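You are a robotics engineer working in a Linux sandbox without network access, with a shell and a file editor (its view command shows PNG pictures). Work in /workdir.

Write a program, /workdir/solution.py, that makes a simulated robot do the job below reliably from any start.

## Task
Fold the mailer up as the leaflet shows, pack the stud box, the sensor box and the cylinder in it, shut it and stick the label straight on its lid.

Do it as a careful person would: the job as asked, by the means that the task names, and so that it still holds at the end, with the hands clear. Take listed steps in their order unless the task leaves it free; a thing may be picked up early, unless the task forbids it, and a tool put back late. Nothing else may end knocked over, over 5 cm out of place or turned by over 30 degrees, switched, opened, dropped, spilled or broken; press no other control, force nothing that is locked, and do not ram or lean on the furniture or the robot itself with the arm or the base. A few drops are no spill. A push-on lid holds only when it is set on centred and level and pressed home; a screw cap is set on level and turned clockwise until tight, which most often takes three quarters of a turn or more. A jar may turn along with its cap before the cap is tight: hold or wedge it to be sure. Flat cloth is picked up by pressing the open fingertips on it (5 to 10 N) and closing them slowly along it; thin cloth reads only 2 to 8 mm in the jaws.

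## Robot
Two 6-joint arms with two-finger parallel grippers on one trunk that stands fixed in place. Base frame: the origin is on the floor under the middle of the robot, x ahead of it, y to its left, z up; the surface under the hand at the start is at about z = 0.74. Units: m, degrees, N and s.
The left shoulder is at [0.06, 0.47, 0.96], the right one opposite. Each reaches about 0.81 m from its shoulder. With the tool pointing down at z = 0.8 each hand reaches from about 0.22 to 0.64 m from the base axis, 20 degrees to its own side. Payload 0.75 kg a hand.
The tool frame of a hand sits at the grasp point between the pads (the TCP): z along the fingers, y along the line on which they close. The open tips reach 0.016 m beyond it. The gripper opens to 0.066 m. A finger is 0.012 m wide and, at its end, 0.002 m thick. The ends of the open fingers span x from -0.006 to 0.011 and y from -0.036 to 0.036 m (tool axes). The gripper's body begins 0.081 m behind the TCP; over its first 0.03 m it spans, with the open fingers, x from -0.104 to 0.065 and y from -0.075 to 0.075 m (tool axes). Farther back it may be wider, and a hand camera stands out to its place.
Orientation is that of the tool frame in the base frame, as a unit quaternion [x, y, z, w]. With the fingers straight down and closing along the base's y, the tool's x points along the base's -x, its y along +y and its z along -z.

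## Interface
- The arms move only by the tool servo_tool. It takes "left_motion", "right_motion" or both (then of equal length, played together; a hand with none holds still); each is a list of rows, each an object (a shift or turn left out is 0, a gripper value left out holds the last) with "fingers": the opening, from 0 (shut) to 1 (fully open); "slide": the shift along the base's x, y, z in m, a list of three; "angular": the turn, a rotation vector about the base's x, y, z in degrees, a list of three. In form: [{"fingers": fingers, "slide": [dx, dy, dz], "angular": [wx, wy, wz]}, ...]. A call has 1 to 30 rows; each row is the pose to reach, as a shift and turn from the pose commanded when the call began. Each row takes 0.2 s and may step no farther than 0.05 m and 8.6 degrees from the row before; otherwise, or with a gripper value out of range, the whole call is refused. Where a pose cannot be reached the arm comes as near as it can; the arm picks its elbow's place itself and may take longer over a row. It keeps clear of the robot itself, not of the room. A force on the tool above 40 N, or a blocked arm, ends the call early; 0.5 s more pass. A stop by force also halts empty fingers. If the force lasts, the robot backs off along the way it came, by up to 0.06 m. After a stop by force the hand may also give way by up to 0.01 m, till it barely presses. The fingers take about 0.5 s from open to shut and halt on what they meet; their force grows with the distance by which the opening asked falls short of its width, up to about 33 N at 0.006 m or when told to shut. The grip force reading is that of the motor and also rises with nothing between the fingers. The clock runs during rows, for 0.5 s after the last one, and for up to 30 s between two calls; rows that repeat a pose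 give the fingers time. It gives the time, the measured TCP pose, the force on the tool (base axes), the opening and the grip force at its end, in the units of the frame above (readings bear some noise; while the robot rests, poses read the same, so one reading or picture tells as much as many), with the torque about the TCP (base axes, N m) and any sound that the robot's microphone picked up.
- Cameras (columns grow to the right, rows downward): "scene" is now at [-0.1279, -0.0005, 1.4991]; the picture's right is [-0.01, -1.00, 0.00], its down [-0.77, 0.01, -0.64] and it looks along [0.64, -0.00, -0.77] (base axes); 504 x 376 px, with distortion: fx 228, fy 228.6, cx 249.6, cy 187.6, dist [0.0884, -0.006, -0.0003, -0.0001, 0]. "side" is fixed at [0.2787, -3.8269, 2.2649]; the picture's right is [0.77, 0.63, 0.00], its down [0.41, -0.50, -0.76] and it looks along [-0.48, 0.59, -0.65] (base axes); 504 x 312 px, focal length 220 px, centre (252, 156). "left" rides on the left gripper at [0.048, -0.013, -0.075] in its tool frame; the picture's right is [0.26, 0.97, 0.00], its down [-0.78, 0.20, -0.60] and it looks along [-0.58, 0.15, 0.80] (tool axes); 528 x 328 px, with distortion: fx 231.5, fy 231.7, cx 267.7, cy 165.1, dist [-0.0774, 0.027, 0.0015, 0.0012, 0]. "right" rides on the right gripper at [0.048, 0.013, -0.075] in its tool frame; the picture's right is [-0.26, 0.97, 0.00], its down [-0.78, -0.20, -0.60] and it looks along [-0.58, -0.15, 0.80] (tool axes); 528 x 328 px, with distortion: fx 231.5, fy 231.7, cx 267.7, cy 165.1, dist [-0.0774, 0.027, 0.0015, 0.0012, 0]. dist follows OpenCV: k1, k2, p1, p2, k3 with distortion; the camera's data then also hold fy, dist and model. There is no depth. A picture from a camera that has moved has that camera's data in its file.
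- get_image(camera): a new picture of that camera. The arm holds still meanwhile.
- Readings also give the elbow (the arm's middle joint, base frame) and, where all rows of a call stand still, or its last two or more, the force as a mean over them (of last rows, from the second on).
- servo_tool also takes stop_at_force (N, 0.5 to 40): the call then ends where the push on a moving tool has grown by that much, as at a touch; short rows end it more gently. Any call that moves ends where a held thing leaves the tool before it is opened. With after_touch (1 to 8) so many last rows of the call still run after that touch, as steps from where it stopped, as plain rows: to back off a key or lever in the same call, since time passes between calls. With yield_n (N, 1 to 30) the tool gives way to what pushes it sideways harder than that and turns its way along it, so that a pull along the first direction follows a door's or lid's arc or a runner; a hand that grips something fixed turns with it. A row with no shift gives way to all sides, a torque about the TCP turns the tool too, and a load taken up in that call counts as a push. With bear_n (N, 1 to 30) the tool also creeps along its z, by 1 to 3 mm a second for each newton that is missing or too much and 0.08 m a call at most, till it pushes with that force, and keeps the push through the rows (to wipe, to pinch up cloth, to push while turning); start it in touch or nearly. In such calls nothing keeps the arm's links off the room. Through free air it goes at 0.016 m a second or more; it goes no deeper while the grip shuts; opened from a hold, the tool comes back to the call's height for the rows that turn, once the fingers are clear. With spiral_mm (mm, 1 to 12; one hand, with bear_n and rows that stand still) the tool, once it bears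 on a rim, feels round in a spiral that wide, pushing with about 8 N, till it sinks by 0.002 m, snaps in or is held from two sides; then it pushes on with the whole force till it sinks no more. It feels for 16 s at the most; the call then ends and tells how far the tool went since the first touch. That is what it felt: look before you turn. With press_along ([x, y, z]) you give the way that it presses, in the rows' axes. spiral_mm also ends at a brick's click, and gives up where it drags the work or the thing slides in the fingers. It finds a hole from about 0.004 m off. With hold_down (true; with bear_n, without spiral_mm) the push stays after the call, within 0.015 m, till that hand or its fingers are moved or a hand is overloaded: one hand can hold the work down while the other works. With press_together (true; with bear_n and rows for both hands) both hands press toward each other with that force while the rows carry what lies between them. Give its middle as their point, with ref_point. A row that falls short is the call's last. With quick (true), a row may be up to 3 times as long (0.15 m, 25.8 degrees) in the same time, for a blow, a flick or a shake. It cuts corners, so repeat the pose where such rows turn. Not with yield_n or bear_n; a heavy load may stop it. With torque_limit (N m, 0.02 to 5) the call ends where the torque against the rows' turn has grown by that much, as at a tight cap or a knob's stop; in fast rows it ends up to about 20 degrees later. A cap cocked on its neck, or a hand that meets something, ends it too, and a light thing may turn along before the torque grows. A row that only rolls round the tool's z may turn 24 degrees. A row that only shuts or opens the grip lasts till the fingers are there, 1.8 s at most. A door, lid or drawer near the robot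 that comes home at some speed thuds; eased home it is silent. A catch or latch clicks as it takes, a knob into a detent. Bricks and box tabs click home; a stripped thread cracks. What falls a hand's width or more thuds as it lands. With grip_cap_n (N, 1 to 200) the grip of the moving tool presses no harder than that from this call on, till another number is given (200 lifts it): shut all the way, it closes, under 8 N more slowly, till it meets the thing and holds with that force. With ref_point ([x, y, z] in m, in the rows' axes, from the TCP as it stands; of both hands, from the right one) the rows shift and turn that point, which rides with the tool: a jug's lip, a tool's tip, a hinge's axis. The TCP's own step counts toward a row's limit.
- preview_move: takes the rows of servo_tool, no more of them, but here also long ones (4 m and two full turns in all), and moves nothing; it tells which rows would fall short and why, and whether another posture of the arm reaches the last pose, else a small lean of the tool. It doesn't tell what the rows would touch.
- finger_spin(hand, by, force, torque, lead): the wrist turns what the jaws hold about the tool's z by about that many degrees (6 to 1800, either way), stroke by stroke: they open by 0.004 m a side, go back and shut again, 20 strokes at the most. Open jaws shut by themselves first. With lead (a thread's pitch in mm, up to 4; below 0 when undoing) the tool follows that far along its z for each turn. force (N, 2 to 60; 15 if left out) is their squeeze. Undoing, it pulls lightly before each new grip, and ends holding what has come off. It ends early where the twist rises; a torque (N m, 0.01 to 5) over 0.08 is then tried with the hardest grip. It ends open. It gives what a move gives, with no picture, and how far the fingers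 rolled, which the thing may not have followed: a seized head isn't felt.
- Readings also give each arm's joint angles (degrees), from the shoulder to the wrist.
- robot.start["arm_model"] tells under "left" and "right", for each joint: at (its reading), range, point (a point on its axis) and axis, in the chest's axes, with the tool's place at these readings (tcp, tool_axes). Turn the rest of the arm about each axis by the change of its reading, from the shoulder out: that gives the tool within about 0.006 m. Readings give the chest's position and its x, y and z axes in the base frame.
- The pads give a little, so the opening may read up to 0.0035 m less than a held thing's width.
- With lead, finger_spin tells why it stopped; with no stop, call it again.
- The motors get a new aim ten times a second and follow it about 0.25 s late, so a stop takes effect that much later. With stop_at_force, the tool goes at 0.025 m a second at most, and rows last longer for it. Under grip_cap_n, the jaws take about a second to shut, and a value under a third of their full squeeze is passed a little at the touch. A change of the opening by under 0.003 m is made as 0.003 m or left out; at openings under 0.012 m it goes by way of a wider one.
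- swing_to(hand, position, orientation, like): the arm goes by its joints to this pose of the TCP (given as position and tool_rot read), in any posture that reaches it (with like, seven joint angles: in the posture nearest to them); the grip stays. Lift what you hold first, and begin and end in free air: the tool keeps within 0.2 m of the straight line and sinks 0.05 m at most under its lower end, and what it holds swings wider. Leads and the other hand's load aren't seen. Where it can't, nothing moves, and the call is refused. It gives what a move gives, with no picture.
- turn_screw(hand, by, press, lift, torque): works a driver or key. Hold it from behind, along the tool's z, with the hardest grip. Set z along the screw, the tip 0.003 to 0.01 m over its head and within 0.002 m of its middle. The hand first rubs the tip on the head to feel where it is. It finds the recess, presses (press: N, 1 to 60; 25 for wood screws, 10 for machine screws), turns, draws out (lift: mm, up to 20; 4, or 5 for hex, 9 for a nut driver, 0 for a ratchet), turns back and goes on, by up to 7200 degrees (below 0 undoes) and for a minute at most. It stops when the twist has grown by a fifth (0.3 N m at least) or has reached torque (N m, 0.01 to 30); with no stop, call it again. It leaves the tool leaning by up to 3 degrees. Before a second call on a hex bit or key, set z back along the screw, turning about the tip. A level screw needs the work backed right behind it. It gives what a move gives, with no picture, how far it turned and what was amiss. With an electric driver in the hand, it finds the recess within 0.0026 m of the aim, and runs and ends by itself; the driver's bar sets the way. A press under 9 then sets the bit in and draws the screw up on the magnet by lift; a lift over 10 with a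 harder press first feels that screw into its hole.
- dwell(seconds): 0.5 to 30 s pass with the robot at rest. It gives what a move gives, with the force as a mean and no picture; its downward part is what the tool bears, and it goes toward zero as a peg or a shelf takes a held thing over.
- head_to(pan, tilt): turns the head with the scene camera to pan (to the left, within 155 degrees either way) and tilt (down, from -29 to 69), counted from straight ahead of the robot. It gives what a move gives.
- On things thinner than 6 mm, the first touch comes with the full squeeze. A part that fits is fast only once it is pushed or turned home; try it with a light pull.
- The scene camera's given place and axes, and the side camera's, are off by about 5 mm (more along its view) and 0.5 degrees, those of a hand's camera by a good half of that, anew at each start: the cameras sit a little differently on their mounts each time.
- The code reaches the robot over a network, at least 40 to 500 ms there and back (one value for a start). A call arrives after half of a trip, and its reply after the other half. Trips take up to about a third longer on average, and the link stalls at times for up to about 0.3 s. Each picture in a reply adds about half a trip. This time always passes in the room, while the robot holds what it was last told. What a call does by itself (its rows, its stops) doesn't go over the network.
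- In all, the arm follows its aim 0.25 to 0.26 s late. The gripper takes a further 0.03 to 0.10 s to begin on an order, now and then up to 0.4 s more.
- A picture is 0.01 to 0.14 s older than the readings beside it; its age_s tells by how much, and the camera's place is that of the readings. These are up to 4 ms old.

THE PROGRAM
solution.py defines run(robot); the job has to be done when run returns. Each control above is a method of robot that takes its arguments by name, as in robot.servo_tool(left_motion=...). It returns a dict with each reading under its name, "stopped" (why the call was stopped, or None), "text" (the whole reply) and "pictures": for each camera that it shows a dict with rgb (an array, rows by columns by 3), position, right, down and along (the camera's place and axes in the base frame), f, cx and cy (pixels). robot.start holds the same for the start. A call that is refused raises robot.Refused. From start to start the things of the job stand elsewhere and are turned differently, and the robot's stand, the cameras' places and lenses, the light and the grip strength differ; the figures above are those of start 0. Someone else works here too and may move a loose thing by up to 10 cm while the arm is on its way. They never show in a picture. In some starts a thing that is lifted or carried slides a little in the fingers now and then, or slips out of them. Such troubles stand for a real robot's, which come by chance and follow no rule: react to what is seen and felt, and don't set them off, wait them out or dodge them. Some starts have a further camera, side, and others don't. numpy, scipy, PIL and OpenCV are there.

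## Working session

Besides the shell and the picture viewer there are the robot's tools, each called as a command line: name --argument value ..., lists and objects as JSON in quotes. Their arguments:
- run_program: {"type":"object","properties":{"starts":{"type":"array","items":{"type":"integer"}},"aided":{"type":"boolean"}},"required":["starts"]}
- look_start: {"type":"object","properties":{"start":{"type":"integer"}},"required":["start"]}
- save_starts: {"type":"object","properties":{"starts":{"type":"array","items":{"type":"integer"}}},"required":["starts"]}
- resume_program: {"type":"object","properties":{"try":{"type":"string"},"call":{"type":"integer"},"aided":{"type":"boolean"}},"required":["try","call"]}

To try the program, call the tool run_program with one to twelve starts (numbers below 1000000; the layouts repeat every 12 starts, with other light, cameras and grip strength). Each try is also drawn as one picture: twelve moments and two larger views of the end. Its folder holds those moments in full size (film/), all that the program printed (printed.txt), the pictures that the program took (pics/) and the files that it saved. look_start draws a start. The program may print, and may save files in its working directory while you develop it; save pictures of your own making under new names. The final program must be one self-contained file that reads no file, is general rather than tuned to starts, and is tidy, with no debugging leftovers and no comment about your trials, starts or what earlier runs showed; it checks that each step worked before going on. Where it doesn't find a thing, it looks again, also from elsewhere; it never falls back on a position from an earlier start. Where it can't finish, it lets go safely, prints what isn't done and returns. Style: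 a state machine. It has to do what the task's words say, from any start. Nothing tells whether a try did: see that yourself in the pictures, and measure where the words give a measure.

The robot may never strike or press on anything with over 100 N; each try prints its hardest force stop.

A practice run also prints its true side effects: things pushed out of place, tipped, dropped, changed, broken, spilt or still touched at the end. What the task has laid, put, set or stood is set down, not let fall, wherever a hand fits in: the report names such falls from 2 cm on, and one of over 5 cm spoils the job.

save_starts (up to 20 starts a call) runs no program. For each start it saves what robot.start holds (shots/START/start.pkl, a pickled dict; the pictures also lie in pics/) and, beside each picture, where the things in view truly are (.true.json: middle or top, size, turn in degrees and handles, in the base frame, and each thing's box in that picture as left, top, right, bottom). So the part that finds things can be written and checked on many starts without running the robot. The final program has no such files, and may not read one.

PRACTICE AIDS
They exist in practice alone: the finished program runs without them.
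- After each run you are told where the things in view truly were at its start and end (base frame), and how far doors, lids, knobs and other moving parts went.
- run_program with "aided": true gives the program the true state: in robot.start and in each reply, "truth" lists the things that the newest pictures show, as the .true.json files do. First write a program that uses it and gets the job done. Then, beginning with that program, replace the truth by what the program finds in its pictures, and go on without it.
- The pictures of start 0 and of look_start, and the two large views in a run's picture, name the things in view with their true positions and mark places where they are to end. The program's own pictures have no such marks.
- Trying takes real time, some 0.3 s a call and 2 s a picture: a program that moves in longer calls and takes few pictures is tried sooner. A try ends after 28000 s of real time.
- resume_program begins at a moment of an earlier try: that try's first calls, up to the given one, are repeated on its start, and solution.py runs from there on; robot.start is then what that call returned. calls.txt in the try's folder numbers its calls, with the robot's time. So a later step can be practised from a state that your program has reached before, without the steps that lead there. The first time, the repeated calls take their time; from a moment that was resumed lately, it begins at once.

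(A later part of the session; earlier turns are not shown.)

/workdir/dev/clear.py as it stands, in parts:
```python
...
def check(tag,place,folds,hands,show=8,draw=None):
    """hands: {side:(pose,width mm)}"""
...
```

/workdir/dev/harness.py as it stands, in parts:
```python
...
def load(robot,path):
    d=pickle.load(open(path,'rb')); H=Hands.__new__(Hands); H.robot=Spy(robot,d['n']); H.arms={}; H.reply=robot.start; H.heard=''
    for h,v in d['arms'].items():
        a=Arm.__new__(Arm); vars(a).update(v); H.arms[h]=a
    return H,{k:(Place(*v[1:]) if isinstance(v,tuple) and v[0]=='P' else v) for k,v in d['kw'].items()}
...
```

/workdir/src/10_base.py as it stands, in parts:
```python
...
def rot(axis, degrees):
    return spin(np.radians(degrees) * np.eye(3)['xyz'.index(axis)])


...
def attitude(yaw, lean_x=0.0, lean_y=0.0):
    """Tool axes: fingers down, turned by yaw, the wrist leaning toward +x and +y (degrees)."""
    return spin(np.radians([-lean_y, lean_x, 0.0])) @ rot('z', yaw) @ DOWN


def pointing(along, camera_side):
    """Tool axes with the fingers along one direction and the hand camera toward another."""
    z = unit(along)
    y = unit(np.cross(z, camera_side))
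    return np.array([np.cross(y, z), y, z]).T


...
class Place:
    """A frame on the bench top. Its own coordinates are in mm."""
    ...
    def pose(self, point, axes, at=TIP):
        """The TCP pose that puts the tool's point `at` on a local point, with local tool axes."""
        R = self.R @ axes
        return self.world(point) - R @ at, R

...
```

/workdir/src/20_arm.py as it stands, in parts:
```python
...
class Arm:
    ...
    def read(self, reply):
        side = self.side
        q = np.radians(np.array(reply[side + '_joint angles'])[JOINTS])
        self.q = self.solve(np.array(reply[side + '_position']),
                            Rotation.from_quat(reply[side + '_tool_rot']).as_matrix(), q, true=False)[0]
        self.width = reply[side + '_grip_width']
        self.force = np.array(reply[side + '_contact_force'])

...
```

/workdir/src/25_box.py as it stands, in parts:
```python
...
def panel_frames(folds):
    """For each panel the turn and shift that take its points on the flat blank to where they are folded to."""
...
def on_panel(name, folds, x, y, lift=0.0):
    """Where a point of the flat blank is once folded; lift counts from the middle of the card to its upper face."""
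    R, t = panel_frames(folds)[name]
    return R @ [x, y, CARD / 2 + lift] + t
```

```bash
cd /workdir && cat src/30_view.py src/40_survey.py src/60_fold.py dev/harness.py dev/e4.py dev/clear.py dev/lib.py build.sh
```

```text
# ---------------------------------------------------------------- pictures

class View:
    """A picture, with the motor angles at which a hand camera took it."""

    def __init__(self, picture, arm=None):
        self.arm = arm
        self.q = None if arm is None else arm.q.copy()
        self.width = None if arm is None else arm.width
        self.lens = (picture['f'], picture.get('fy', picture['f']), picture['cx'], picture['cy'])
        self.dist = np.array(picture.get('dist', np.zeros(5)), float)
        self.given = (np.array(picture['position']), Rotation.from_matrix(
            np.array([picture['right'], picture['down'], picture['along']]).T).as_matrix())
        self.rgb = cv2.GaussianBlur(np.asarray(picture['rgb'], np.float32), (0, 0), 0.7)
        self.gray = self.rgb.mean(2)
        self.warm = self.rgb[..., 0] - self.rgb[..., 2]
        self.tint = self.warm / (3 * self.gray + 20)
        self.camera = self.given if arm is None else arm.camera()

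    def project(self, points, camera=None):
        c, R = camera or self.camera
        X = (np.asarray(points) - c) @ R
        z = np.maximum(X[..., 2], 1e-3)
        x, y = X[..., 0] / z, X[..., 1] / z
        k1, k2, p1, p2, _ = self.dist
        r2 = np.minimum(x * x + y * y, 4.0)
        g = 1 + k1 * r2 + k2 * r2 * r2
        fx, fy, cx, cy = self.lens
        return np.stack([fx * (x * g + 2 * p1 * x * y + p2 * (r2 + 2 * x * x)) + cx,
                         fy * (y * g + p1 * (r2 + 2 * y * y) + 2 * p2 * x * y) + cy], -1)

    def sample(self, image, uv):
        return map_coordinates(image, [uv[..., 1], uv[..., 0]], order=1, cval=np.nan)

    def normals(self, points, tangents, outward, camera=None):
        """Pixels of edge points and the edge's normals there, pointing outward."""
        uv = self.project(points, camera)
        t = unit(self.project(points + tangents * MM, camera) - uv)
        n = np.stack([t[:, 1], -t[:, 0]], -1)
        return uv, n * np.sign(((self.project(points + outward * MM, camera) - uv) * n).sum(1))[:, None]

    def resample(self, points):
        uv = self.project(points).astype(np.float32)
        return cv2.remap(self.rgb, uv[..., 0], uv[..., 1], cv2.INTER_LINEAR)


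def robust_step(J, r, scale, prior):
    """The step x that best makes J x = r, with outliers beyond scale, and its information matrix."""
    x = np.zeros(J.shape[1])
    for _ in range(6):
        w = 1 / (1 + ((r - J @ x) / scale) ** 2)
        A = J.T @ (J * w[:, None])
        x = np.linalg.solve(A + prior, J.T @ (w * r))
    return x, A


def polyline_samples(lines, step):
    """Points along half of a symmetric outline, mirrored too, with their outward normals."""
    points, normals = [], []
    for line in lines:
        for a, b in zip(np.array(line[:-1], float), np.array(line[1:], float)):
            n, t = max(1, int(np.linalg.norm(b - a) / step)), unit(b - a)
            for f in (np.arange(n) + 0.5) / n:
                for sign in (1, -1):
                    points.append([*(a + f * (b - a)) * [1, sign], 0])
                    normals.append([-t[1], t[0] * sign, 0])
    return np.array(points), np.array(normals)


# The flat blank in mm: X runs toward the lid, Y to the left, from the middle of the floor panel.
BLANK_EDGES = [[(-119.5, 12), (-119.5, 93)], [(-117, 99), (-117, 122), (-103, 147.5), (-61, 147.5)],
               [(-58, 150), (-58, 161)], [(-54.5, 170), (-52.5, 230), (-42, 230)], [(-17, 230), (17, 230)],
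               [(42, 230), (52.5, 230), (54.5, 170)], [(58, 161), (58, 150)],
               [(61, 147.5), (103, 147.5), (117, 122), (117, 103)],
               [(127, 103.5), (136.5, 117.5), (150, 130.5), (169, 141), (204.5, 141), (222.5, 90)],
               [(242, 83), (270, 83), (283, 77), (288.7, 64), (288.7, 0)]]
BLANK_HALF = [p for line in BLANK_EDGES[:8] for p in line] + [(120, 88)] + BLANK_EDGES[8] + BLANK_EDGES[9]
BLANK = np.array(BLANK_HALF + [(x, -y) for x, y in BLANK_HALF[::-1]], np.float32)
EDGE_POINTS, EDGE_NORMALS = polyline_samples(BLANK_EDGES, 6)


def cardness(view):
    """From +1 on brown card to -1 on the blue bench; 0 on what is dark or of another colour."""
    return np.clip((view.tint - 0.05) / 0.08, -1, 1) * np.clip((view.gray - 30) / 15, 0, 1) * (view.tint < 0.42)


def blank_edges(view, place, camera, radius):
    """Seeks the blank's rim near where it should be. Gives its points, pixels, normals and offsets."""
    points, outward = place.world(EDGE_POINTS), EDGE_NORMALS @ place.R.T
    points[:, 2] += np.where(((camera[0] - points) * outward).sum(1) > 0, 0.5, 3.0) * MM
    uv, n = view.normals(points, np.cross(outward, [0, 0, 1]), outward, camera)
    s = np.arange(-radius - 4, radius + 4.01, 0.5)
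    line = uv[:, None] + s[None, :, None] * n[:, None]
    tint, gray, warm = (view.sample(image, line) for image in (view.tint, view.gray, view.warm))
    fits = (tint[:, :-16] > 0.10) & (tint[:, 16:] < tint[:, :-16] - 0.16) & (gray[:, 16:] > 28)
    slope = np.nan_to_num(np.where(fits, warm[:, 7:-9] - warm[:, 9:-7], 0))
    near = np.clip(slope.argmax(1)[:, None] + np.arange(-2, 3), 0, slope.shape[1] - 1)
    w = np.maximum(np.take_along_axis(slope, near, 1), 0) ** 2
    offset = (w * s[8:-8][near]).sum(1) / (w.sum(1) + 1e-9)
    ok = (slope.max(1) > 3) & (((points - camera[0]) @ camera[1])[:, 2] > 0.03)
    return points[ok], uv[ok], n[ok], offset[ok]


def blank_match(view, card, place, camera):
    """How well card lies just inside, and bench just outside, the blank's rim."""
    inner, outer = (np.nan_to_num(view.sample(card, view.project(place.world(EDGE_POINTS + d * EDGE_NORMALS), camera)))
                    for d in (-7, 7))
    return float(np.sum(inner - outer))


def fit_camera(view, place, search):
    """The true pose of a hand camera from the flat blank, its information matrix and the rim points seen."""
    c, R = view.camera
    if search:
        card, pivot = cv2.GaussianBlur(cardness(view), (0, 0), 3), view.arm.pose(view.q)[0]
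        best = np.zeros(3)
        for step, n in ((2.0, 3), (0.8, 1)):
            grid = best + np.radians(step) * (np.indices((2 * n + 1,) * 3).reshape(3, -1).T - n)
            best = max(grid, key=lambda v: blank_match(view, card, place, (pivot + spin(v) @ (c - pivot), spin(v) @ R)))
        c, R = pivot + spin(best) @ (c - pivot), spin(best) @ R
    for radius in (14, 10, 6, 4, 3, 2, 2) if search else (6, 4, 2, 2):
        points, uv, n, offset = blank_edges(view, place, (c, R), radius)
        if len(points) < 25:
            return (c, R), np.zeros((6, 6)), 0
        J = np.array([((view.project(points, (c + e[:3], spin(e[3:]) @ R)) - uv) * n).sum(1) / 1e-5
                      for e in np.eye(6) * 1e-5]).T
        x, A = robust_step(J, offset, max(0.7, radius / 4), np.diag([1e4] * 3 + [300] * 3) * (3 if radius > 6 else 0.2))
        c, R = c + x[:3], spin(x[3:]) @ R
    return (c, R), A, int(np.sum(np.abs(offset - J @ x) < 1.0))


def find_blank(view):
    """The place of the flat blank in a scene picture, or None."""
    cell = 4 * MM
    x, y = np.meshgrid(np.arange(-0.15, 0.9, cell), np.arange(-0.6, 0.75, cell), indexing='ij')
    uv = view.project(np.stack([x, y, np.full_like(x, TABLE)], -1))
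    card = np.nan_to_num(view.sample(cardness(view), uv)).astype(np.float32) * (x > 0.19) * (x < 0.72)
    best = (0, None)
    for angle in range(-90, 91, 3):
        shape = np.zeros((161, 161), np.uint8)
        cv2.fillPoly(shape, [np.round((BLANK @ rot('z', angle)[:2, :2].T)[:, ::-1] / 4 + 80).astype(np.int32)], 1)
        pattern = 2.0 * shape - cv2.dilate(shape, np.ones((11, 11)))
        score = cv2.matchTemplate(card.astype(np.float32), pattern.astype(np.float32), cv2.TM_CCORR)
        i, j = np.unravel_index(score.argmax(), score.shape)
        if score[i, j] / np.abs(pattern).sum() > best[0]:
            best = (score[i, j] / np.abs(pattern).sum(), Place(x[i + 80, 0], y[0, j + 80], angle))
    return fit_blank([view], best[1], (4, 3, 2, 2))[0] if best[0] > 0.35 else None


def fit_blank(views, place, radii):
    """Refines the place of the flat blank. Also gives the number of rim points that agree."""
    for radius in radii:
        J, r = [], []
        for view in views:
            points, uv, n, offset = blank_edges(view, place, view.camera, radius)
            arm = points - place.origin
            J.append(np.array([((view.project(points + d * 1e-5) - uv) * n).sum(1) / 1e-5
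                               for d in (np.array([1, 0, 0]), np.array([0, 1, 0]), np.cross([0, 0, 1], arm))]).T)
            r.append(offset)
        J, r = np.vstack(J), np.concatenate(r)
        x, _ = robust_step(J, r, max(1.0, radius / 3), np.eye(3) * 100)
        place = place.shifted(x[0], x[1], np.degrees(x[2]))
    return place, int(np.sum(np.abs(r - J @ x) < 1.5))


# ---------------------------------------------------------------- calibration

def finger_edges():
    """Points and tangents along the outline of the open fingers as their camera sees them."""
    corners = np.array([[-9.87, 35, -9], [-1.83, 33, 15.9], [8.41, 33.1, 15.9], [13.76, 43, -9]]) * MM
    spans = (np.linspace(0, 0.92, 8), np.linspace(0.2, 0.8, 6), np.linspace(0.08, 1, 8))
    points = np.vstack([a + f[:, None] * (b - a) for a, b, f in zip(corners, corners[1:], spans)])
    tangents = np.vstack([np.tile(unit(b - a), (len(f), 1)) for a, b, f in zip(corners, corners[1:], spans)])
    return np.vstack([points, points * [1, -1, 1]]), np.vstack([tangents, tangents * [1, -1, 1]])


def fit_mount(views):
    """How a hand camera sits on its mount, from the outline of its open fingers. Also the information matrix."""
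    view, side = views[0], views[0].arm.side
    gray = np.mean([v.gray for v in views], 0)
    points, tangents = finger_edges()
    middles = np.repeat(points.reshape(2, -1, 3).mean(1), len(points) // 2, 0)
    x, prior = np.zeros(6), np.diag([1 / 0.003 ** 2] * 3 + [1 / 0.005 ** 2] * 3)

    def camera(x):
        return CAMERA_AT[side] + x[:3], CAMERA_AXES[side] @ spin(x[3:])

    for radius in (16, 10, 5, 2, 2):
        uv, n = view.normals(points, tangents, unit(points - middles), camera(x))
        s = np.arange(-radius - 1, radius + 1.01, 0.25)
        profile = np.nan_to_num(view.sample(gray, uv[:, None] + s[None, :, None] * n[:, None]))
        slope = (profile[:, 8:] - profile[:, :-8]) * (radius < 3 or profile[:, :-8] < np.median(profile[:, 0]) + 15)
        ok = slope.max(1) > 8
        J = np.array([((view.project(points, camera(x + e)) - uv) * n).sum(1) / 1e-5 for e in np.eye(6) * 1e-5]).T[ok]
        x, A = robust_step(J, s[4:-4][slope.argmax(1)][ok] + J @ x, max(0.5, radius / 3), prior)
    return x, A + prior


CAL_SPREAD = np.r_[np.radians([1.0, 1.0, 1.0, 3.0, 3.0, 3.0]), [0.003] * 3, [0.005] * 3, [0.001] * 3]


def calibrate(arms, sightings, places, seen):
    """Fits both arms' errors, and the places at which the blank lay, to the camera poses found from it.

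    sightings: (view, index of the place); seen: the places as the scene camera gave them."""
    mounts = {side: fit_mount([v for v, _ in sightings if v.arm.side == side])
              for side in SIDES if any(v.arm.side == side for v, _ in sightings)}
    for search in (True, False):
        found = []
        for view, k in sightings:
            view.camera = view.arm.camera(view.q)
            (c, R), A, count = fit_camera(view, places[k], search and not view.arm.cal.any())
            if count >= 35:
                spread = 1.5 * np.linalg.inv(A + np.eye(6)) + np.diag([0.0007 ** 2] * 3 + [0.002 ** 2] * 3)
                found.append((view, k, places[k].local(c), places[k].R.T @ R, np.linalg.inv(np.linalg.cholesky(spread))))

        def unpack(x):
            return {'left': x[:15], 'right': x[15:30]}, [s.shifted(*d) for s, d in zip(seen, x[30:].reshape(-1, 3))]

        def errors(x):
            cals, at = unpack(x)
            out = [x[:30] / np.tile(CAL_SPREAD, 2) * np.tile([1] * 6 + [0.1] * 6 + [1] * 3, 2),
                   (x[30:].reshape(-1, 3) / [0.007, 0.007, 0.7]).ravel()]
            out += [np.linalg.cholesky(A).T @ (cals[side][6:12] - m) for side, (m, A) in mounts.items()]
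            for view, k, c, R, weight in found:
                c0, R0 = view.arm.camera(view.q, cals[view.arm.side])
                out.append(weight @ np.r_[at[k].world(c) - c0, unspin(at[k].R @ R @ R0.T)])
            return np.concatenate(out)

        x = np.r_[arms['left'].cal, arms['right'].cal,
                  np.ravel([(p.x - s.x, p.y - s.y, p.angle - s.angle) for p, s in zip(places, seen)])]
        scale = np.r_[CAL_SPREAD, CAL_SPREAD, np.tile([0.005, 0.005, 0.5], len(seen))]
        fit = least_squares(errors, x, loss='soft_l1', f_scale=1.5, x_scale=scale, max_nfev=6)
        cals, places = unpack(fit.x)
        for side in mounts:
            arms[side].cal = cals[side].copy()
    return places, {side: sum(f[0].arm.side == side for f in found) for side in SIDES}, fit.cost / max(1, len(found))


# ---------------------------------------------------------------- survey

def rest_pose(side):
    R = attitude(-20 * SIGN[side])
    return np.array([0.27, 0.43 * SIGN[side], 0.98]) - R @ TIP, R


def survey_poses(side, place):
    """Poses from which a hand camera sees much of the flat blank, with the wrist held in different ways."""
    s = SIGN[side]
    middle = Place(np.clip(place.x, 0.30, 0.36), s * max(s * place.y, -0.05), 0)
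    return [middle.pose([x, s * y, z], attitude(s * yaw, 0, s * lean)) for x, y, z, yaw, lean in
            ((0, 150, 125, -90, 0), (90, 110, 105, -135, 5), (10, 110, 85, -85, 30), (0, 60, 60, -60, 15),
             (-30, 70, 80, -5, 30))]


# ---------------------------------------------------------------- folding

def pad(axes, toward, opening):
    """The tip of the pad, in the tool frame, of the finger that lies toward a local direction."""
    return TIP + [0, np.sign(axes[:, 1] @ np.r_[toward, 0][:3]) * opening / 2, 0]


class Folder:
    def __init__(self, hands, place):
        self.hands, self.place, self.folds = hands, place, {}

    def go(self, side, *steps, at=TIP, **options):
        """Moves through (local point, local tool axes) steps and gives the local point reached."""
        self.hands.go(side, *[self.place.pose(point, axes, at) for point, axes in steps], **options)
        return self.place.local(self.hands[side].tip(at))

    def swing(self, side, point, axes, opening, at=TIP):
        self.hands.swing({side: self.place.pose(point, axes, at)}, {side: opening})

    def hold(self, side, x, y, axes, opening, force=6.0):
        """Pins the card to the bench with the fingertips."""
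        self.go(side, ([x, y, 12], axes), fingers=opening)
        self.hands.settle(side)
        self.go(side, ([x, y, CARD + 1], axes), speed=0.03)
        self.hands.press(side, np.array([0, 0, -force]))

    def let_go(self, side, height):
        arm = self.hands[side]
        p, R = arm.pose()
        self.hands.play({side: [arm.q.copy()]})
        self.hands.go(side, (p + [0, 0, 8 * MM], R), (p + [0, 0, height * MM], R))

    def catch_edge(self, side, edge, outward, axes, at):
        """Skims a fingertip over the bench until it pushes on an edge of the card. True if it was stopped there."""
        edge, out = np.r_[edge, 0], np.r_[outward, 0]

        def to(gap, z):
            return self.go(side, (edge + gap * out + [0, 0, z], axes), at=at, speed=0.05)

        to(12, 10)
        self.hands.settle(side)
        wanted = to(12, -2)[2] + 0.7
        to(16, 8)
        z = 2 * wanted - to(9, wanted)[2]
        z += 0.5 * (wanted - to(4, z)[2])
        return (to(-10, z) - edge) @ out > -7


# ================= development harness
import pickle, os, time
np.set_printoptions(precision=1, suppress=True, linewidth=200)
SHORT={'back wall':'B','front wall':'F','lid':'lid','outer wall':'o','wall top':'t','inner wall':'i','back ear':'be','front ear':'fe','lid wing':'w'}
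class Spy:
    def __init__(s,robot,n=0): s.r=robot; s.start=robot.start; s.Refused=robot.Refused; s.n=n; s.truth=robot.start.get('truth'); s.log=[]
    def __getattr__(s,k):
        f=getattr(s.r,k)
        def g(**kw):
            s.n+=1; r=f(**kw); s.truth=r.get('truth',s.truth)
            if 'text' in r:
                for l in r['text'].split('\n'):
                    if not l.startswith(('left_','right_','chest','head','time','taken','truth')) and 'allow a turn' not in l: print('   [%d] %s'%(s.n,l[:170]))
            return r
        return g
def true_place(spy):
    for t in spy.truth or []:
        if t['name']=='mailer': return Place(t['centre'][0],t['centre'][1],t['yaw']+90)
def angles(spy):
    o={}
    for t in spy.truth or []:
        if 'now' in t:
            n=t['name'][7:]; p=''
            if n.startswith(('left','right')): p=n[0].upper(); n=n.split(' ',1)[1]
            o[p+SHORT.get(n,n)]=t['now']
    return o
def tell(H,place,tag='',sides=SIDES):
    spy=H.robot; m=[t for t in spy.truth or [] if t['name']=='mailer']
    s=''
    if m: s='m(%.0f,%.0f,%.0f,a%.0f,t%.0f)'%(*place.local(m[0]['centre']),m[0]['yaw']+90-place.angle,m[0]['tilt'])
    print('%d %s'%(spy.n,tag),s,' '.join('%s=%.0f'%kv for kv in sorted(angles(spy).items()) if abs(kv[1])>=1.5),'|',
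          ' '.join('%s(%.0f,%.0f,%.0f)e(%.0f,%.0f,%.0f)f(%.0f,%.0f,%.0f)w%.0f'%(h[0],*place.local(H[h].tip()),*(H[h].miss()@place.R*1000),*(H[h].force@place.R),H[h].width*1000) for h in sides))
def save(name,H,**kw):
    pickle.dump(dict(n=H.robot.n,arms={h:vars(a) for h,a in H.arms.items()},kw={k:(('P',v.x,v.y,v.angle) if isinstance(v,Place) else v) for k,v in kw.items()}),open('ck_%s.pkl'%name,'wb'))
    print('checkpoint',name,'at call',H.robot.n)
def load(robot,path):
    d=pickle.load(open(path,'rb')); H=Hands.__new__(Hands); H.robot=Spy(robot,d['n']); H.arms={}; H.reply=robot.start; H.heard=''
    for h,v in d['arms'].items():
        a=Arm.__new__(Arm); vars(a).update(v); H.arms[h]=a
    return H,{k:(Place(*v[1:]) if isinstance(v,tuple) and v[0]=='P' else v) for k,v in d['kw'].items()}
def survey(H):
    H.swing({s:rest_pose(s) for s in SIDES},{s:FULL_OPENING for s in SIDES})
    for s in SIDES: H[s].rebase()
    place=find_blank(H.shoot('scene')); S=[]
    for s in SIDES:
        for p in survey_poses(s,place):
            H.swing({s:p}); H[s].rebase(); S.append((H.shoot(s),0))
        H.swing({s:rest_pose(s)}); H[s].rebase()
    out=calibrate(H.arms,S,[place],[place]); print(place,out,true_place(H.robot))
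    return out[0][0]
def look(F):
    F.place=true_place(F.hands.robot)
def T(F,tag,sides=SIDES): tell(F.hands,F.place,tag,sides)
def run(robot):
    H,d=load(robot,'/workdir/runs/006_start2/ck_cal.pkl'); F=Folder(H,d['P'])
    A=attitude(90,0,-15)
    F.swing('right',[0,-130,50],A,.064); F.hold('right',0,-130,A,.064,4)
    F.place=Place(.30,.03,1.5); F.go('right',([0,-130,0],A),speed=.05)
    F.let_go('right',30); look(F)
    A=attitude(90,0,-25); F.go('right',([-10,-60,30],A),fingers=.02); F.hold('right',-10,-60,A,.02); look(F)
    out=unit([163,58]); A=rot('z',20)@attitude(-90,8,12); at=pad(A,out,.04); edge=np.array([219.5,98])
    F.swing('left',np.r_[edge+12*out,60],A,.04,at)
    print(F.catch_edge('left',edge,out,A,at)); T(F,'caught')
    def arc(r,a): return (polar([119.5,93,1.5],[1,0],r,a),rot('y',-.3*a)@A)
    for a in (10,30,50,70):
        F.go('left',*[arc(85,b) for b in range(max(a-15,2),a+1,4)],arc(85,a),at=at,speed=.08); T(F,'a%d'%a,['left'])
    F.go('left',arc(125,70),at=at); T(F,'off',[]); H.shoot('scene')
    save('lifted',H,P=F.place)
    if angles(H.robot)['lid']<15: return
    F.let_go('right',30); look(F)
    A=attitude(90,0,-30); F.go('right',([-25,-140,30],A)); F.hold('right',-25,-140,A,.02); look(F)
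    def grasp(b,l,steep,tilt=0,x=195,y=80,lift=0,back=0):
        f={'back':b,'lid':l}; R=panel_frames(f)['lid'][0]; A=R@rot('z',-steep)@rot('x',tilt)@pointing([0,-1,0],[-1,0,0])
        return on_panel('lid',f,x,y,lift)-back*A[:,2],A
    F.go('left',grasp(0,27,35,30,235,165,70),fingers=.066)
    F.go('left',grasp(0,27,35,30,230,150,10),grasp(0,27,35,30,205,105,10)); T(F,'fork',['left'])
    F.go('left',grasp(20,35,40,20,205,100,30)); T(F,'up',['left'])
    F.go('left',grasp(30,35,50,0,195,80,15),grasp(40,25,50)); T(F,'in',['left']); H.grip('left',0); T(F,'pinch',['left'])
    for b,l in ((70,10),(100,-12),(130,-38),(150,-55),(162,-65),(130,-42),(90,-20)):
        F.go('left',grasp(b,l,50),speed=.08); T(F,'crank %d %d'%(b,l))
    H.grip('left',.05); F.go('left',grasp(90,-20,50,back=100)); T(F,'free',[]); H.shoot('scene')
    save('back',H,P=F.place)
exec(open('/workdir/dev/lib.py').read())
def hand_parts(side,w):
    """convex parts as vertex lists, tool mm"""
    def bx(x,y,z): return np.array([[a,b,c] for a in x for b in y for c in z],float)
    P={}
    for s,n in((1,'f+'),(-1,'f-')):
        def sec(z,x,t): return [[a,s*(w/2+b),z] for a in x for b in(0,t)]
        P[n+'tip']=np.array(sec(16,(-1.8,8.4),1.5)+sec(0,(-7.5,11),7.5))
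        P[n]=np.array(sec(0,(-7.5,11),7.5)+sec(-20,(-16,16),15)+sec(-50,(-30,27),27)+sec(-77,(-30,20),27))
    cy=-13*SIGN[side]
    P['rail']=bx((-30,20),(-75,75),(-77,-102)); P['cam']=bx((20,64),(cy-17,cy+17),(-72,-100))
    P['d405']=bx((-30,-110),(-25,25),(-95,-140)); P['body']=bx((-30,30),(-32,32),(-102,-215))
    return P
from scipy.spatial import ConvexHull
_c={}
def hand_geo(side,w):
    k=(side,round(w))
    if k not in _c:
        G={}
        for n,V in hand_parts(side,w).items():
            h=ConvexHull(V); E={tuple(sorted((s[i],s[(i+1)%3]))) for s in h.simplices for i in range(3)}
            pts=np.vstack([np.linspace(V[a],V[b],int(np.linalg.norm(V[a]-V[b])/5)+2) for a,b in E])
            G[n]=(pts,h.equations,[(V[a],V[b]) for a,b in E])
        _c[k]=G
    return _c[k]
def hand_local(place,side,pose,w):
    p,R=pose; t=place.local(p); R=place.R.T@R
    return {n:(pts@R.T+t,np.c_[eq[:,:3]@R.T,eq[:,3]-(eq[:,:3]@R.T)@t],[(R@a+t,R@b+t) for a,b in E]) for n,(pts,eq,E) in hand_geo(side,w).items()}
def box_local(folds):
    G={}
    for n,(R,t) in panel_frames(folds).items():
        o=np.array(PANELS[n][3],float); V=np.vstack([np.c_[o,o[:,0]*0+z] for z in(0,3)])@R.T+t; m=(V[:len(o)]+V[len(o):])/2
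        E=list(zip(m,np.roll(m,1,0)))
        G[n]=(np.vstack([np.linspace(a,b,int(np.linalg.norm(a-b)/4)+2) for a,b in E]),ConvexHull(V).equations,E)
    return G
def gap(a,b):
    f=lambda p,eq:(p@eq[:,:3].T+eq[:,3]).max(1).min()
    return min(f(a[0],b[1]),f(b[0],a[1]))
ARMS={s:Arm(start(2),s) for s in SIDES}
def check(tag,place,folds,hands,show=8,draw=None):
    """hands: {side:(pose,width mm)}"""
    B=box_local(folds); G={s:hand_local(place,s,p,w) for s,(p,w) in hands.items()}; out=[]
    for s,g in G.items():
        a=ARMS[s]; q,ok=a.solve(*hands[s][0],a.natural(*hands[s][0]))
        out.append('%s%s q=%s'%(s[0].upper(),'' if ok else ' UNREACH',np.round(np.degrees(q)).astype(int).tolist()))
        for n,part in g.items():
            W=place.world(part[0]); d=np.maximum(W[:,0]-.14,W[:,2]-.9).min()*1000
            if d<25: out.append('%s/DECK %.0f'%(n,d))
            if 'tip' not in n and part[0][:,2].min()<22 and n[0]!='f' or part[0][:,2].min()<-1: out.append('%s/table %.0f'%(n,part[0][:,2].min()))
            for m,pan in B.items():
                d=gap(part,pan)
                if d<show: out.append('%s/%s %.0f'%(n,m.replace('left ','L').replace('right ','R'),d))
    if len(G)==2:
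        d=min((gap(a,b),n,m) for n,a in G['left'].items() for m,b in G['right'].items()); out.append('HANDS %.0f %s-%s'%d)
    print(tag,'|',', '.join(out))
    if draw is not None:
        im=np.full((330,1260,3),255,np.uint8)
        for k,(f,o) in enumerate(((lambda p:(-p[1],-p[0]),(240,190)),(lambda p:(-p[1],-p[2]),(700,310)),(lambda p:(p[0],-p[2]),(1080,310)))):
            for g,c in [(B,(0,110,190))]+[(g,(200,0,0) if s=='left' else (0,150,0)) for s,g in G.items()]:
                for part in g.values():
                    for a,b in part[2]: cv2.line(im,tuple((np.array(f(a))*.8+o).astype(int)),tuple((np.array(f(b))*.8+o).astype(int)),c,1)
        cv2.putText(im,tag,(5,15),0,.5,(0,0,0)); draw.append(im)
import glob,pickle,json,sys
for f in sorted(glob.glob('/workdir/src/*.py')): exec(compile(open(f).read(),f,'exec'))
np.set_printoptions(precision=1, suppress=True, linewidth=200)
def start(n): return pickle.load(open('/workdir/shots/%d/start.pkl'%n,'rb'))
def truth(n,cam='scene'):
    d=json.load(open('/workdir/shots/%d/pics/000_%s.true.json'%(n,cam)))
    return {t['name']:t for t in [v for v in d.values() if isinstance(v,list)][0]}
#!/bin/bash
cd /workdir; cat src/*.py dev/harness.py "$1" > solution.py && python3 -c "import ast;ast.parse(open('solution.py').read())"
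```

View /workdir/start0/pics/000_scene.png

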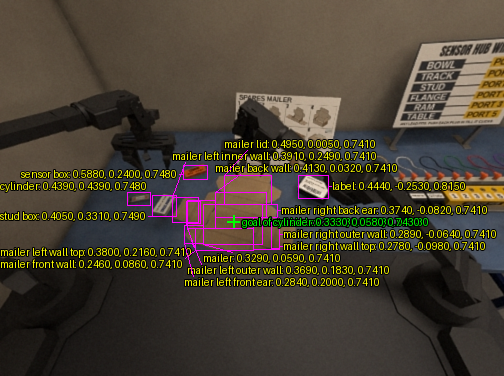

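```bash
cd /workdir && cat runs/017_start2/printed.txt; ls runs/017_start2 runs/017_start2/film runs/017_start2/pics pics; python3 -c "
import json
d=json.load(open('shots/0/pics/000_scene.true.json'))
print(json.dumps(d)[:3500])"
```

```text
True
47 caught m(-2,-2,1,a0,t0)  | l(195,92,5)e(4,4,2)f(10,-4,-2)w40 r(-11,-62,6)e(3,5,11)f(0,3,14)w20
48 a10 m(-3,-2,1,a1,t0) B=4 lid=3 | l(192,94,20)e(7,8,2)f(10,-2,-3)w41
49 a30 m(-3,-2,1,a1,t0) B=10 Lw=4 lid=9 | l(184,95,47)e(10,8,3)f(11,-2,-1)w41
50 a50 m(-5,-2,1,a2,t0) B=17 Lw=6 lid=15 | l(170,96,72)e(15,10,7)f(12,1,0)w41
51 a70 m(-5,-2,1,a2,t0) B=5 Lw=9 lid=50 | l(143,96,86)e(13,9,8)f(10,4,3)w41
52 off m(-5,-2,1,a2,t0) lid=18 | 
checkpoint lifted at call 53
63 fork m(0,0,2,a0,t0) B=2 lid=18 | l(190,105,50)e(-1,-0,1)f(2,-0,1)w66
64 up m(-0,-1,8,a0,t4) B=12 Lw=7 Rfe=4 Ro=4 lid=38 | l(142,103,111)e(2,3,0)f(7,-3,-3)w66
65 in m(-0,-1,15,a0,t8) B=12 Lw=3 Rfe=7 Ro=8 lid=38 | l(139,83,111)e(2,3,1)f(-5,4,-0)w66
66 pinch m(-3,-1,12,a1,t6) B=18 Lw=-3 Rfe=6 Ro=6 lid=48 | l(142,85,111)e(5,5,0)f(-1,4,2)w2
67 crank 70 10 m(-8,0,11,a3,t5) B=39 Lw=-3 Rfe=4 Ro=4 Rt=2 lid=44 | l(101,88,135)e(10,8,0)f(9,2,-1)w2 r(-27,-139,5)e(2,7,8)f(-1,1,17)w20
   [68] stops so far: 1, the hardest at 40 N
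   [68] stopped in row 4 (right hand): the force on the tool passed its limit at 40 N (the readings are from after the stop); the commanded pose is now the measured one
Traceback (most recent call last):
  File "solution.py", line 759, in run
    F.go('left',grasp(b,l,50),speed=.08); T(F,'crank %d %d'%(b,l))
    ~~~~^^^^^^^^^^^^^^^^^^^^^^^^^^^^^^^^
  File "solution.py", line 645, in go
    self.hands.go(side, *[self.place.pose(point, axes, at) for point, axes in steps], **options)
    ~~~~~~~~~~~~~^^^^^^^^^^^^^^^^^^^^^^^^^^^^^^^^^^^^^^^^^^^^^^^^^^^^^^^^^^^^^^^^^^^^^^^^^^^^^^^
  File "solution.py", line 289, in go
    self.move({side: poses}, speed, None if fingers is None else {side: fingers}, **options)
    ~~~~~~~~~^^^^^^^^^^^^^^^^^^^^^^^^^^^^^^^^^^^^^^^^^^^^^^^^^^^^^^^^^^^^^^^^^^^^^^^^^^^^^^^
  File "solution.py", line 252, in move
    self.play({side: self.trace(side, poses, speed) for side, poses in paths.items()}, fingers, **options)
    ~~~~~~~~~^^^^^^^^^^^^^^^^^^^^^^^^^^^^^^^^^^^^^^^^^^^^^^^^^^^^^^^^^^^^^^^^^^^^^^^^^^^^^^^^^^^^^^^^^^^^^
  File "solution.py", line 286, in play
    raise Trouble('a move was cut short: %s' % (self.reply["stopped"] or "out of reach"))
<run_path>.Trouble: a move was cut short: stopped in row 4 (right hand): the force on the tool passed its limit at 40 N (the readings are from after the stop); the commanded pose is now the measured one
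pics:
lay.png
m.png
m2.png
scenes0.png
scenes1.png
scenes2.png

runs/017_start2:
calls.txt
ck_lifted.pkl
film
film.png
pics
printed.txt
solution.py

runs/017_start2/film:
00_52s.png
01_57s.png
02_68s.png
03_73s.png
04_85s.png
05_90s.png
06_103s.png
07_109s.png
08_117s.png
09_123s.png
10_140s.png
11_140s.png

runs/017_start2/pics:
033_scene.json
033_scene.png
070_scene.json
070_scene.png
{"time_s": 0.0, "things": [{"name": "mailer", "centre": [0.329, 0.059, 0.741], "size": [0.196, 0.113, 0.003], "yaw": -108.0, "tilt": 0, "foot_top_z": [0.74, 0.743], "box": [203, 204, 262, 244]}, {"name": "stud box", "centre": [0.405, 0.331, 0.749], "size": [0.085, 0.05, 0.018], "yaw": 165.0, "tilt": 0, "foot_top_z": [0.74, 0.758], "box": [152, 195, 176, 216]}, {"name": "mailer inside", "top": [0.333, 0.058, 0.743], "size": [0.152, 0.086], "yaw": -108.0}, {"name": "sensor box", "centre": [0.588, 0.24, 0.748], "size": [0.095, 0.04, 0.016], "yaw": -63.0, "tilt": 0, "foot_top_z": [0.74, 0.756], "box": [183, 165, 207, 179]}, {"name": "cylinder", "centre": [0.439, 0.439, 0.748], "size": [0.08, 0.032, 0.016], "yaw": 104.0, "tilt": 0, "foot_top_z": [0.74, 0.756], "box": [127, 192, 150, 205]}, {"name": "label", "centre": [0.444, -0.253, 0.815], "size": [0.1, 0.076, 0.0], "yaw": -125.0, "tilt": 0, "foot_top_z": [0.815, 0.816], "box": [298, 175, 328, 198]}, {"name": "mailer back wall", "centre": [0.413, 0.032, 0.741], "moves": "turns", "axis": [-0.31, -0.95, 0.0], "pivot": [0.383, 0.042, 0.741], "now": -0.0, "shut_open": [90.0, 0.0], "box": [215, 192, 266, 217]}, {"name": "mailer right back ear", "centre": [0.374, -0.082, 0.741], "handles": [[0.364, -0.099, 0.741]], "moves": "turns", "axis": [-0.95, 0.31, 0.0], "pivot": [0.384, -0.059, 0.741], "now": 0.0, "shut_open": [90.0, 0.0], "box": [262, 204,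 277, 220]}, {"name": "mailer right outer wall", "centre": [0.289, -0.064, 0.741], "moves": "turns", "axis": [-0.95, 0.31, 0.0], "pivot": [0.299, -0.034, 0.741], "now": -0.0, "shut_open": [90.0, 0.0], "box": [253, 217, 279, 249]}, {"name": "mailer left inner wall", "centre": [0.391, 0.249, 0.741], "handles": [[0.398, 0.271, 0.741]], "moves": "turns", "axis": [0.95, -0.31, 0.0], "pivot": [0.381, 0.219, 0.741], "now": 0.0, "shut_open": [90.0, 0.0], "box": [172, 197, 198, 222]}, {"name": "mailer left wall top", "centre": [0.38, 0.216, 0.741], "moves": "turns", "axis": [0.95, -0.31, 0.0], "pivot": [0.379, 0.213, 0.741], "now": 0.0, "shut_open": [90.0, 0.0], "box": [186, 201, 200, 223]}, {"name": "mailer right wall top", "centre": [0.278, -0.098, 0.741], "moves": "turns", "axis": [-0.95, 0.31, 0.0], "pivot": [0.279, -0.094, 0.741], "now": 0.0, "shut_open": [90.0, 0.0], "box": [271, 222, 279, 248]}, {"name": "mailer left outer wall", "centre": [0.369, 0.183, 0.741], "moves": "turns", "axis": [0.95, -0.31, 0.0], "pivot": [0.359, 0.153, 0.741], "now": -0.0, "shut_open": [90.0, 0.0], "box": [187, 200, 215, 228]}, {"name": "mailer lid", "centre": [0.495, 0.005, 0.741], "moves": "turns", "axis": [-0.31, -0.95, 0.0], "pivot": [0.443, 0.022, 0.741], "now": -0.0, "shut_open": [90.0, 0.0], "box": [224, 175, 271, 204]}, {"name": "mailer front wall", "centre": [0.246, 0.086, 0.741], "moves": "turns", "axis": [0.31, 0.95, 0.0], "pivot": [0.275, 0.077, 0.741], "now": 0.0, "shut_open": [90.0, 0.0], "box": [195, 228, 253, 250]}, {"name": "mailer left front ear", "centre": [0.284, 0.2, 0.741], "handles": [[0.294, 0.217, 0.741]], "moves": "turns", "axis": [0.95, -0.31, 0.0], "pivot": [0.274, 0.177, 0.741], "now": -0.0, "shut_open": [90.0, 0.0], "box": [184, 225, 203, 243]}]}
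```

View /workdir/runs/017_start2/film.png

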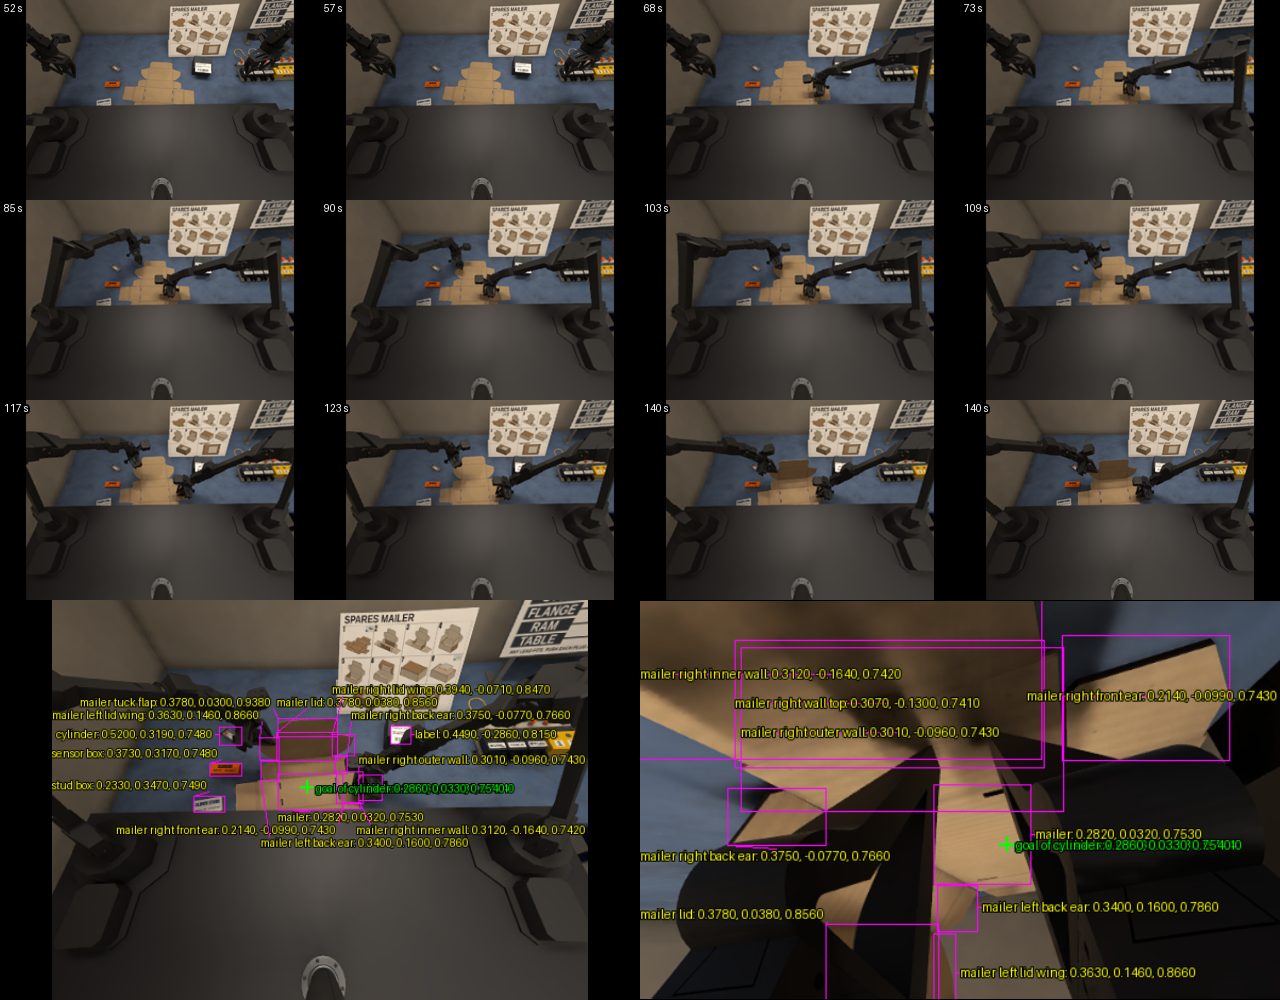

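```bash
cd /workdir && ls runs/*/pics | head -80; cat mont.py
```

```text
runs/002_start0/pics:
000_left.json
000_left.png
000_right.json
000_right.png
000_scene.json
000_scene.png
000_side.json
000_side.png
002_right.json
002_right.png
004_right.json
004_right.png
007_right.json
007_right.png
009_right.json
009_right.png
011_right.json
011_right.png
014_right.json
014_right.png
016_right.json
016_right.png
018_left.json
018_left.png
019_scene.json
019_scene.png

runs/003_start0/pics:
000_left.json
000_left.png
000_right.json
000_right.png
000_scene.json
000_scene.png
000_side.json
000_side.png
004_scene.json
004_scene.png
006_left.json
006_left.png
009_left.json
009_left.png
011_left.json
011_left.png
014_left.json
014_left.png
016_left.json
016_left.png
019_left.json
019_left.png
021_left.json
021_left.png
024_left.json
024_left.png
026_left.json
026_left.png
029_left.json
029_left.png
031_left.json
031_left.png
034_left.json
034_left.png
036_left.json
036_left.png
039_left.json
039_left.png
082_right.json
082_right.png
085_right.json
085_right.png
087_right.json
087_right.png
089_right.json
089_right.png
092_right.json
092_right.png
094_right.json
094_right.png
097_right.json
import sys,glob
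from PIL import Image,ImageDraw
# usage: mont.py out cols scale rot files...
out,cols,sc,rot=sys.argv[1],int(sys.argv[2]),float(sys.argv[3]),int(sys.argv[4])
fs=sys.argv[5:]
ims=[]
for f in fs:
    im=Image.open(f).convert('RGB')
    if rot and 'scene' not in f: im=im.rotate(rot,expand=True)
    im=im.resize((int(im.width*sc),int(im.height*sc)),Image.LANCZOS)
    ImageDraw.Draw(im).text((3,3),f.split('/')[-1],fill=(255,255,0))
    ims.append(im)
w=max(i.width for i in ims);h=max(i.height for i in ims)
W=Image.new('RGB',(w*cols,h*((len(ims)+cols-1)//cols)))
for i,im in enumerate(ims): W.paste(im,((i%cols)*w,(i//cols)*h))
W.save(out)
```

```bash
cd /workdir
cat > dev/c1.py <<'E'
exec(open('/workdir/dev/clear.py').read())
P=Place(.30,.03,0); D=[]
def grasp(b,l,steep=72,x=203,y=86):
    f={'back':b,'lid':l}; A=panel_frames(f)['lid'][0]@rot('z',-steep)@pointing([0,-1,0],[-1,0,0])
    return on_panel('lid',f,x,y),A
for hy,lx,ly,yaw in((55,-15,-35,90),(55,-15,-35,60),(55,-20,-30,90)):
  hold=P.pose([-25,hy,3],attitude(yaw,lx,ly))
  for b,l in((15,70),(90,-10),(130,-55),(165,-92)):
    check('%d %d'%(b,l),P,{'back':b,'lid':l},{'left':(P.pose(*grasp(b,l)),3),'right':(hold,0)},draw=D if yaw==90 and lx==-15 and b in(15,165) else None)
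cv2.imwrite('pics/m.png',np.vstack(D))
E
python3 dev/c1.py
```

```text
15 70 | L q=[37, 33, 84, 20, 58, -62], f+tip/lid -0, f+tip/flap 6, f+tip/Lwing -0, f+/lid -0, f+/flap -0, f+/Lwing -0, f-tip/lid -0, f-tip/flap 6, f-tip/Lwing -0, f-/lid -0, f-/flap -0, f-/Lwing -0, R q=[70, 45, 91, -15, 7, -6], f+tip/floor -1, f+/floor 6, f-tip/floor -1, HANDS 82 f--rail
90 -10 | L q=[40, 24, 90, 22, 64, -58], f+tip/lid -0, f+tip/flap 6, f+tip/Lwing -0, f+/lid -0, f+/flap -0, f+/Lwing -0, f-tip/lid -0, f-tip/flap 6, f-tip/Lwing -0, f-/lid -0, f-/flap -0, f-/Lwing -0, R q=[70, 45, 91, -15, 7, -6], f+tip/floor -1, f+/floor 6, f-tip/floor -1, HANDS 59 f+tip-rail
130 -55 | L q=[41, 24, 95, 26, 63, -59], f+tip/lid -0, f+tip/flap 6, f+tip/Lwing -0, f+/lid -0, f+/flap -0, f+/Lwing -0, f-tip/lid -0, f-tip/flap 6, f-tip/Lwing -0, f-/lid -0, f-/flap -0, f-/Lwing -0, R q=[70, 45, 91, -15, 7, -6], f+tip/floor -1, f+/floor 6, f-tip/floor -1, rail/lid -1, HANDS 47 rail-d405
165 -92 | L q=[42, 26, 99, 29, 59, -61], f+tip/lid -0, f+tip/flap 6, f+tip/Lwing -0, f+/lid -0, f+/flap -0, f+/Lwing -0, f-tip/lid -0, f-tip/flap 6, f-tip/Lwing -0, f-/lid -0, f-/flap -0, f-/Lwing -0, R q=[70, 45, 91, -15, 7, -6], f+tip/floor -1, f+/floor 6, f-tip/floor -1, rail/lid -1, rail/flap 5, HANDS 29 rail-d405
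15 70 | L q=[37, 33, 84, 20, 58, -62], f+tip/lid -0, f+tip/flap 6, f+tip/Lwing -0, f+/lid -0, f+/flap -0, f+/Lwing -0, f-tip/lid -0, f-tip/flap 6, f-tip/Lwing -0, f-/lid -0, f-/flap -0, f-/Lwing -0, R q=[69, 45, 91, -14, 7, 22], f+tip/floor -1, f+/floor 8, f-tip/floor -1, f-/floor 7, HANDS 45 rail-d405
90 -10 | L q=[40, 24, 90, 22, 64, -58], f+tip/lid -0, f+tip/flap 6, f+tip/Lwing -0, f+/lid -0, f+/flap -0, f+/Lwing -0, f-tip/lid -0, f-tip/flap 6, f-tip/Lwing -0, f-/lid -0, f-/flap -0, f-/Lwing -0, R q=[69, 45, 91, -14, 7, 22], f+tip/floor -1, f+/floor 8, f-tip/floor -1, f-/floor 7, HANDS 34 f-tip-d405
130 -55 | L q=[41, 24, 95, 26, 63, -59], f+tip/lid -0, f+tip/flap 6, f+tip/Lwing -0, f+/lid -0, f+/flap -0, f+/Lwing -0, f-tip/lid -0, f-tip/flap 6, f-tip/Lwing -0, f-/lid -0, f-/flap -0, f-/Lwing -0, R q=[69, 45, 91, -14, 7, 22], f+tip/floor -1, f+/floor 8, f-tip/floor -1, f-/floor 7, rail/lid -1, HANDS 21 f--d405
165 -92 | L q=[42, 26, 99, 29, 59, -61], f+tip/lid -0, f+tip/flap 6, f+tip/Lwing -0, f+/lid -0, f+/flap -0, f+/Lwing -0, f-tip/lid -0, f-tip/flap 6, f-tip/Lwing -0, f-/lid -0, f-/flap -0, f-/Lwing -0, R q=[69, 45, 91, -14, 7, 22], f+tip/floor -1, f+/floor 8, f-tip/floor -1, f-/floor 7, rail/lid -1, HANDS 12 f--d405
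15 70 | L q=[37, 33, 84, 20, 58, -62], f+tip/lid -0, f+tip/flap 6, f+tip/Lwing -0, f+/lid -0, f+/flap -0, f+/Lwing -0, f-tip/lid -0, f-tip/flap 6, f-tip/Lwing -0, f-/lid -0, f-/flap -0, f-/Lwing -0, R q=[72, 46, 88, -39, 15, 18], f+tip/floor -1, f+/floor 7, f-tip/floor -1, rail/DECK 23, HANDS 81 rail-rail
90 -10 | L q=[40, 24, 90, 22, 64, -58], f+tip/lid -0, f+tip/flap 6, f+tip/Lwing -0, f+/lid -0, f+/flap -0, f+/Lwing -0, f-tip/lid -0, f-tip/flap 6, f-tip/Lwing -0, f-/lid -0, f-/flap -0, f-/Lwing -0, R q=[72, 46, 88, -39, 15, 18], f+tip/floor -1, f+/floor 7, f-tip/floor -1, rail/DECK 23, HANDS 55 f+tip-rail
130 -55 | L q=[41, 24, 95, 26, 63, -59], f+tip/lid -0, f+tip/flap 6, f+tip/Lwing -0, f+/lid -0, f+/flap -0, f+/Lwing -0, f-tip/lid -0, f-tip/flap 6, f-tip/Lwing -0, f-/lid -0, f-/flap -0, f-/Lwing -0, R q=[72, 46, 88, -39, 15, 18], f+tip/floor -1, f+/floor 7, f-tip/floor -1, rail/DECK 23, HANDS 46 f+tip-rail
165 -92 | L q=[42, 26, 99, 29, 59, -61], f+tip/lid -0, f+tip/flap 6, f+tip/Lwing -0, f+/lid -0, f+/flap -0, f+/Lwing -0, f-tip/lid -0, f-tip/flap 6, f-tip/Lwing -0, f-/lid -0, f-/flap -0, f-/Lwing -0, R q=[72, 46, 88, -39, 15, 18], f+tip/floor -1, f+/floor 7, f-tip/floor -1, rail/DECK 23, rail/lid 1, HANDS 33 rail-d405
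```

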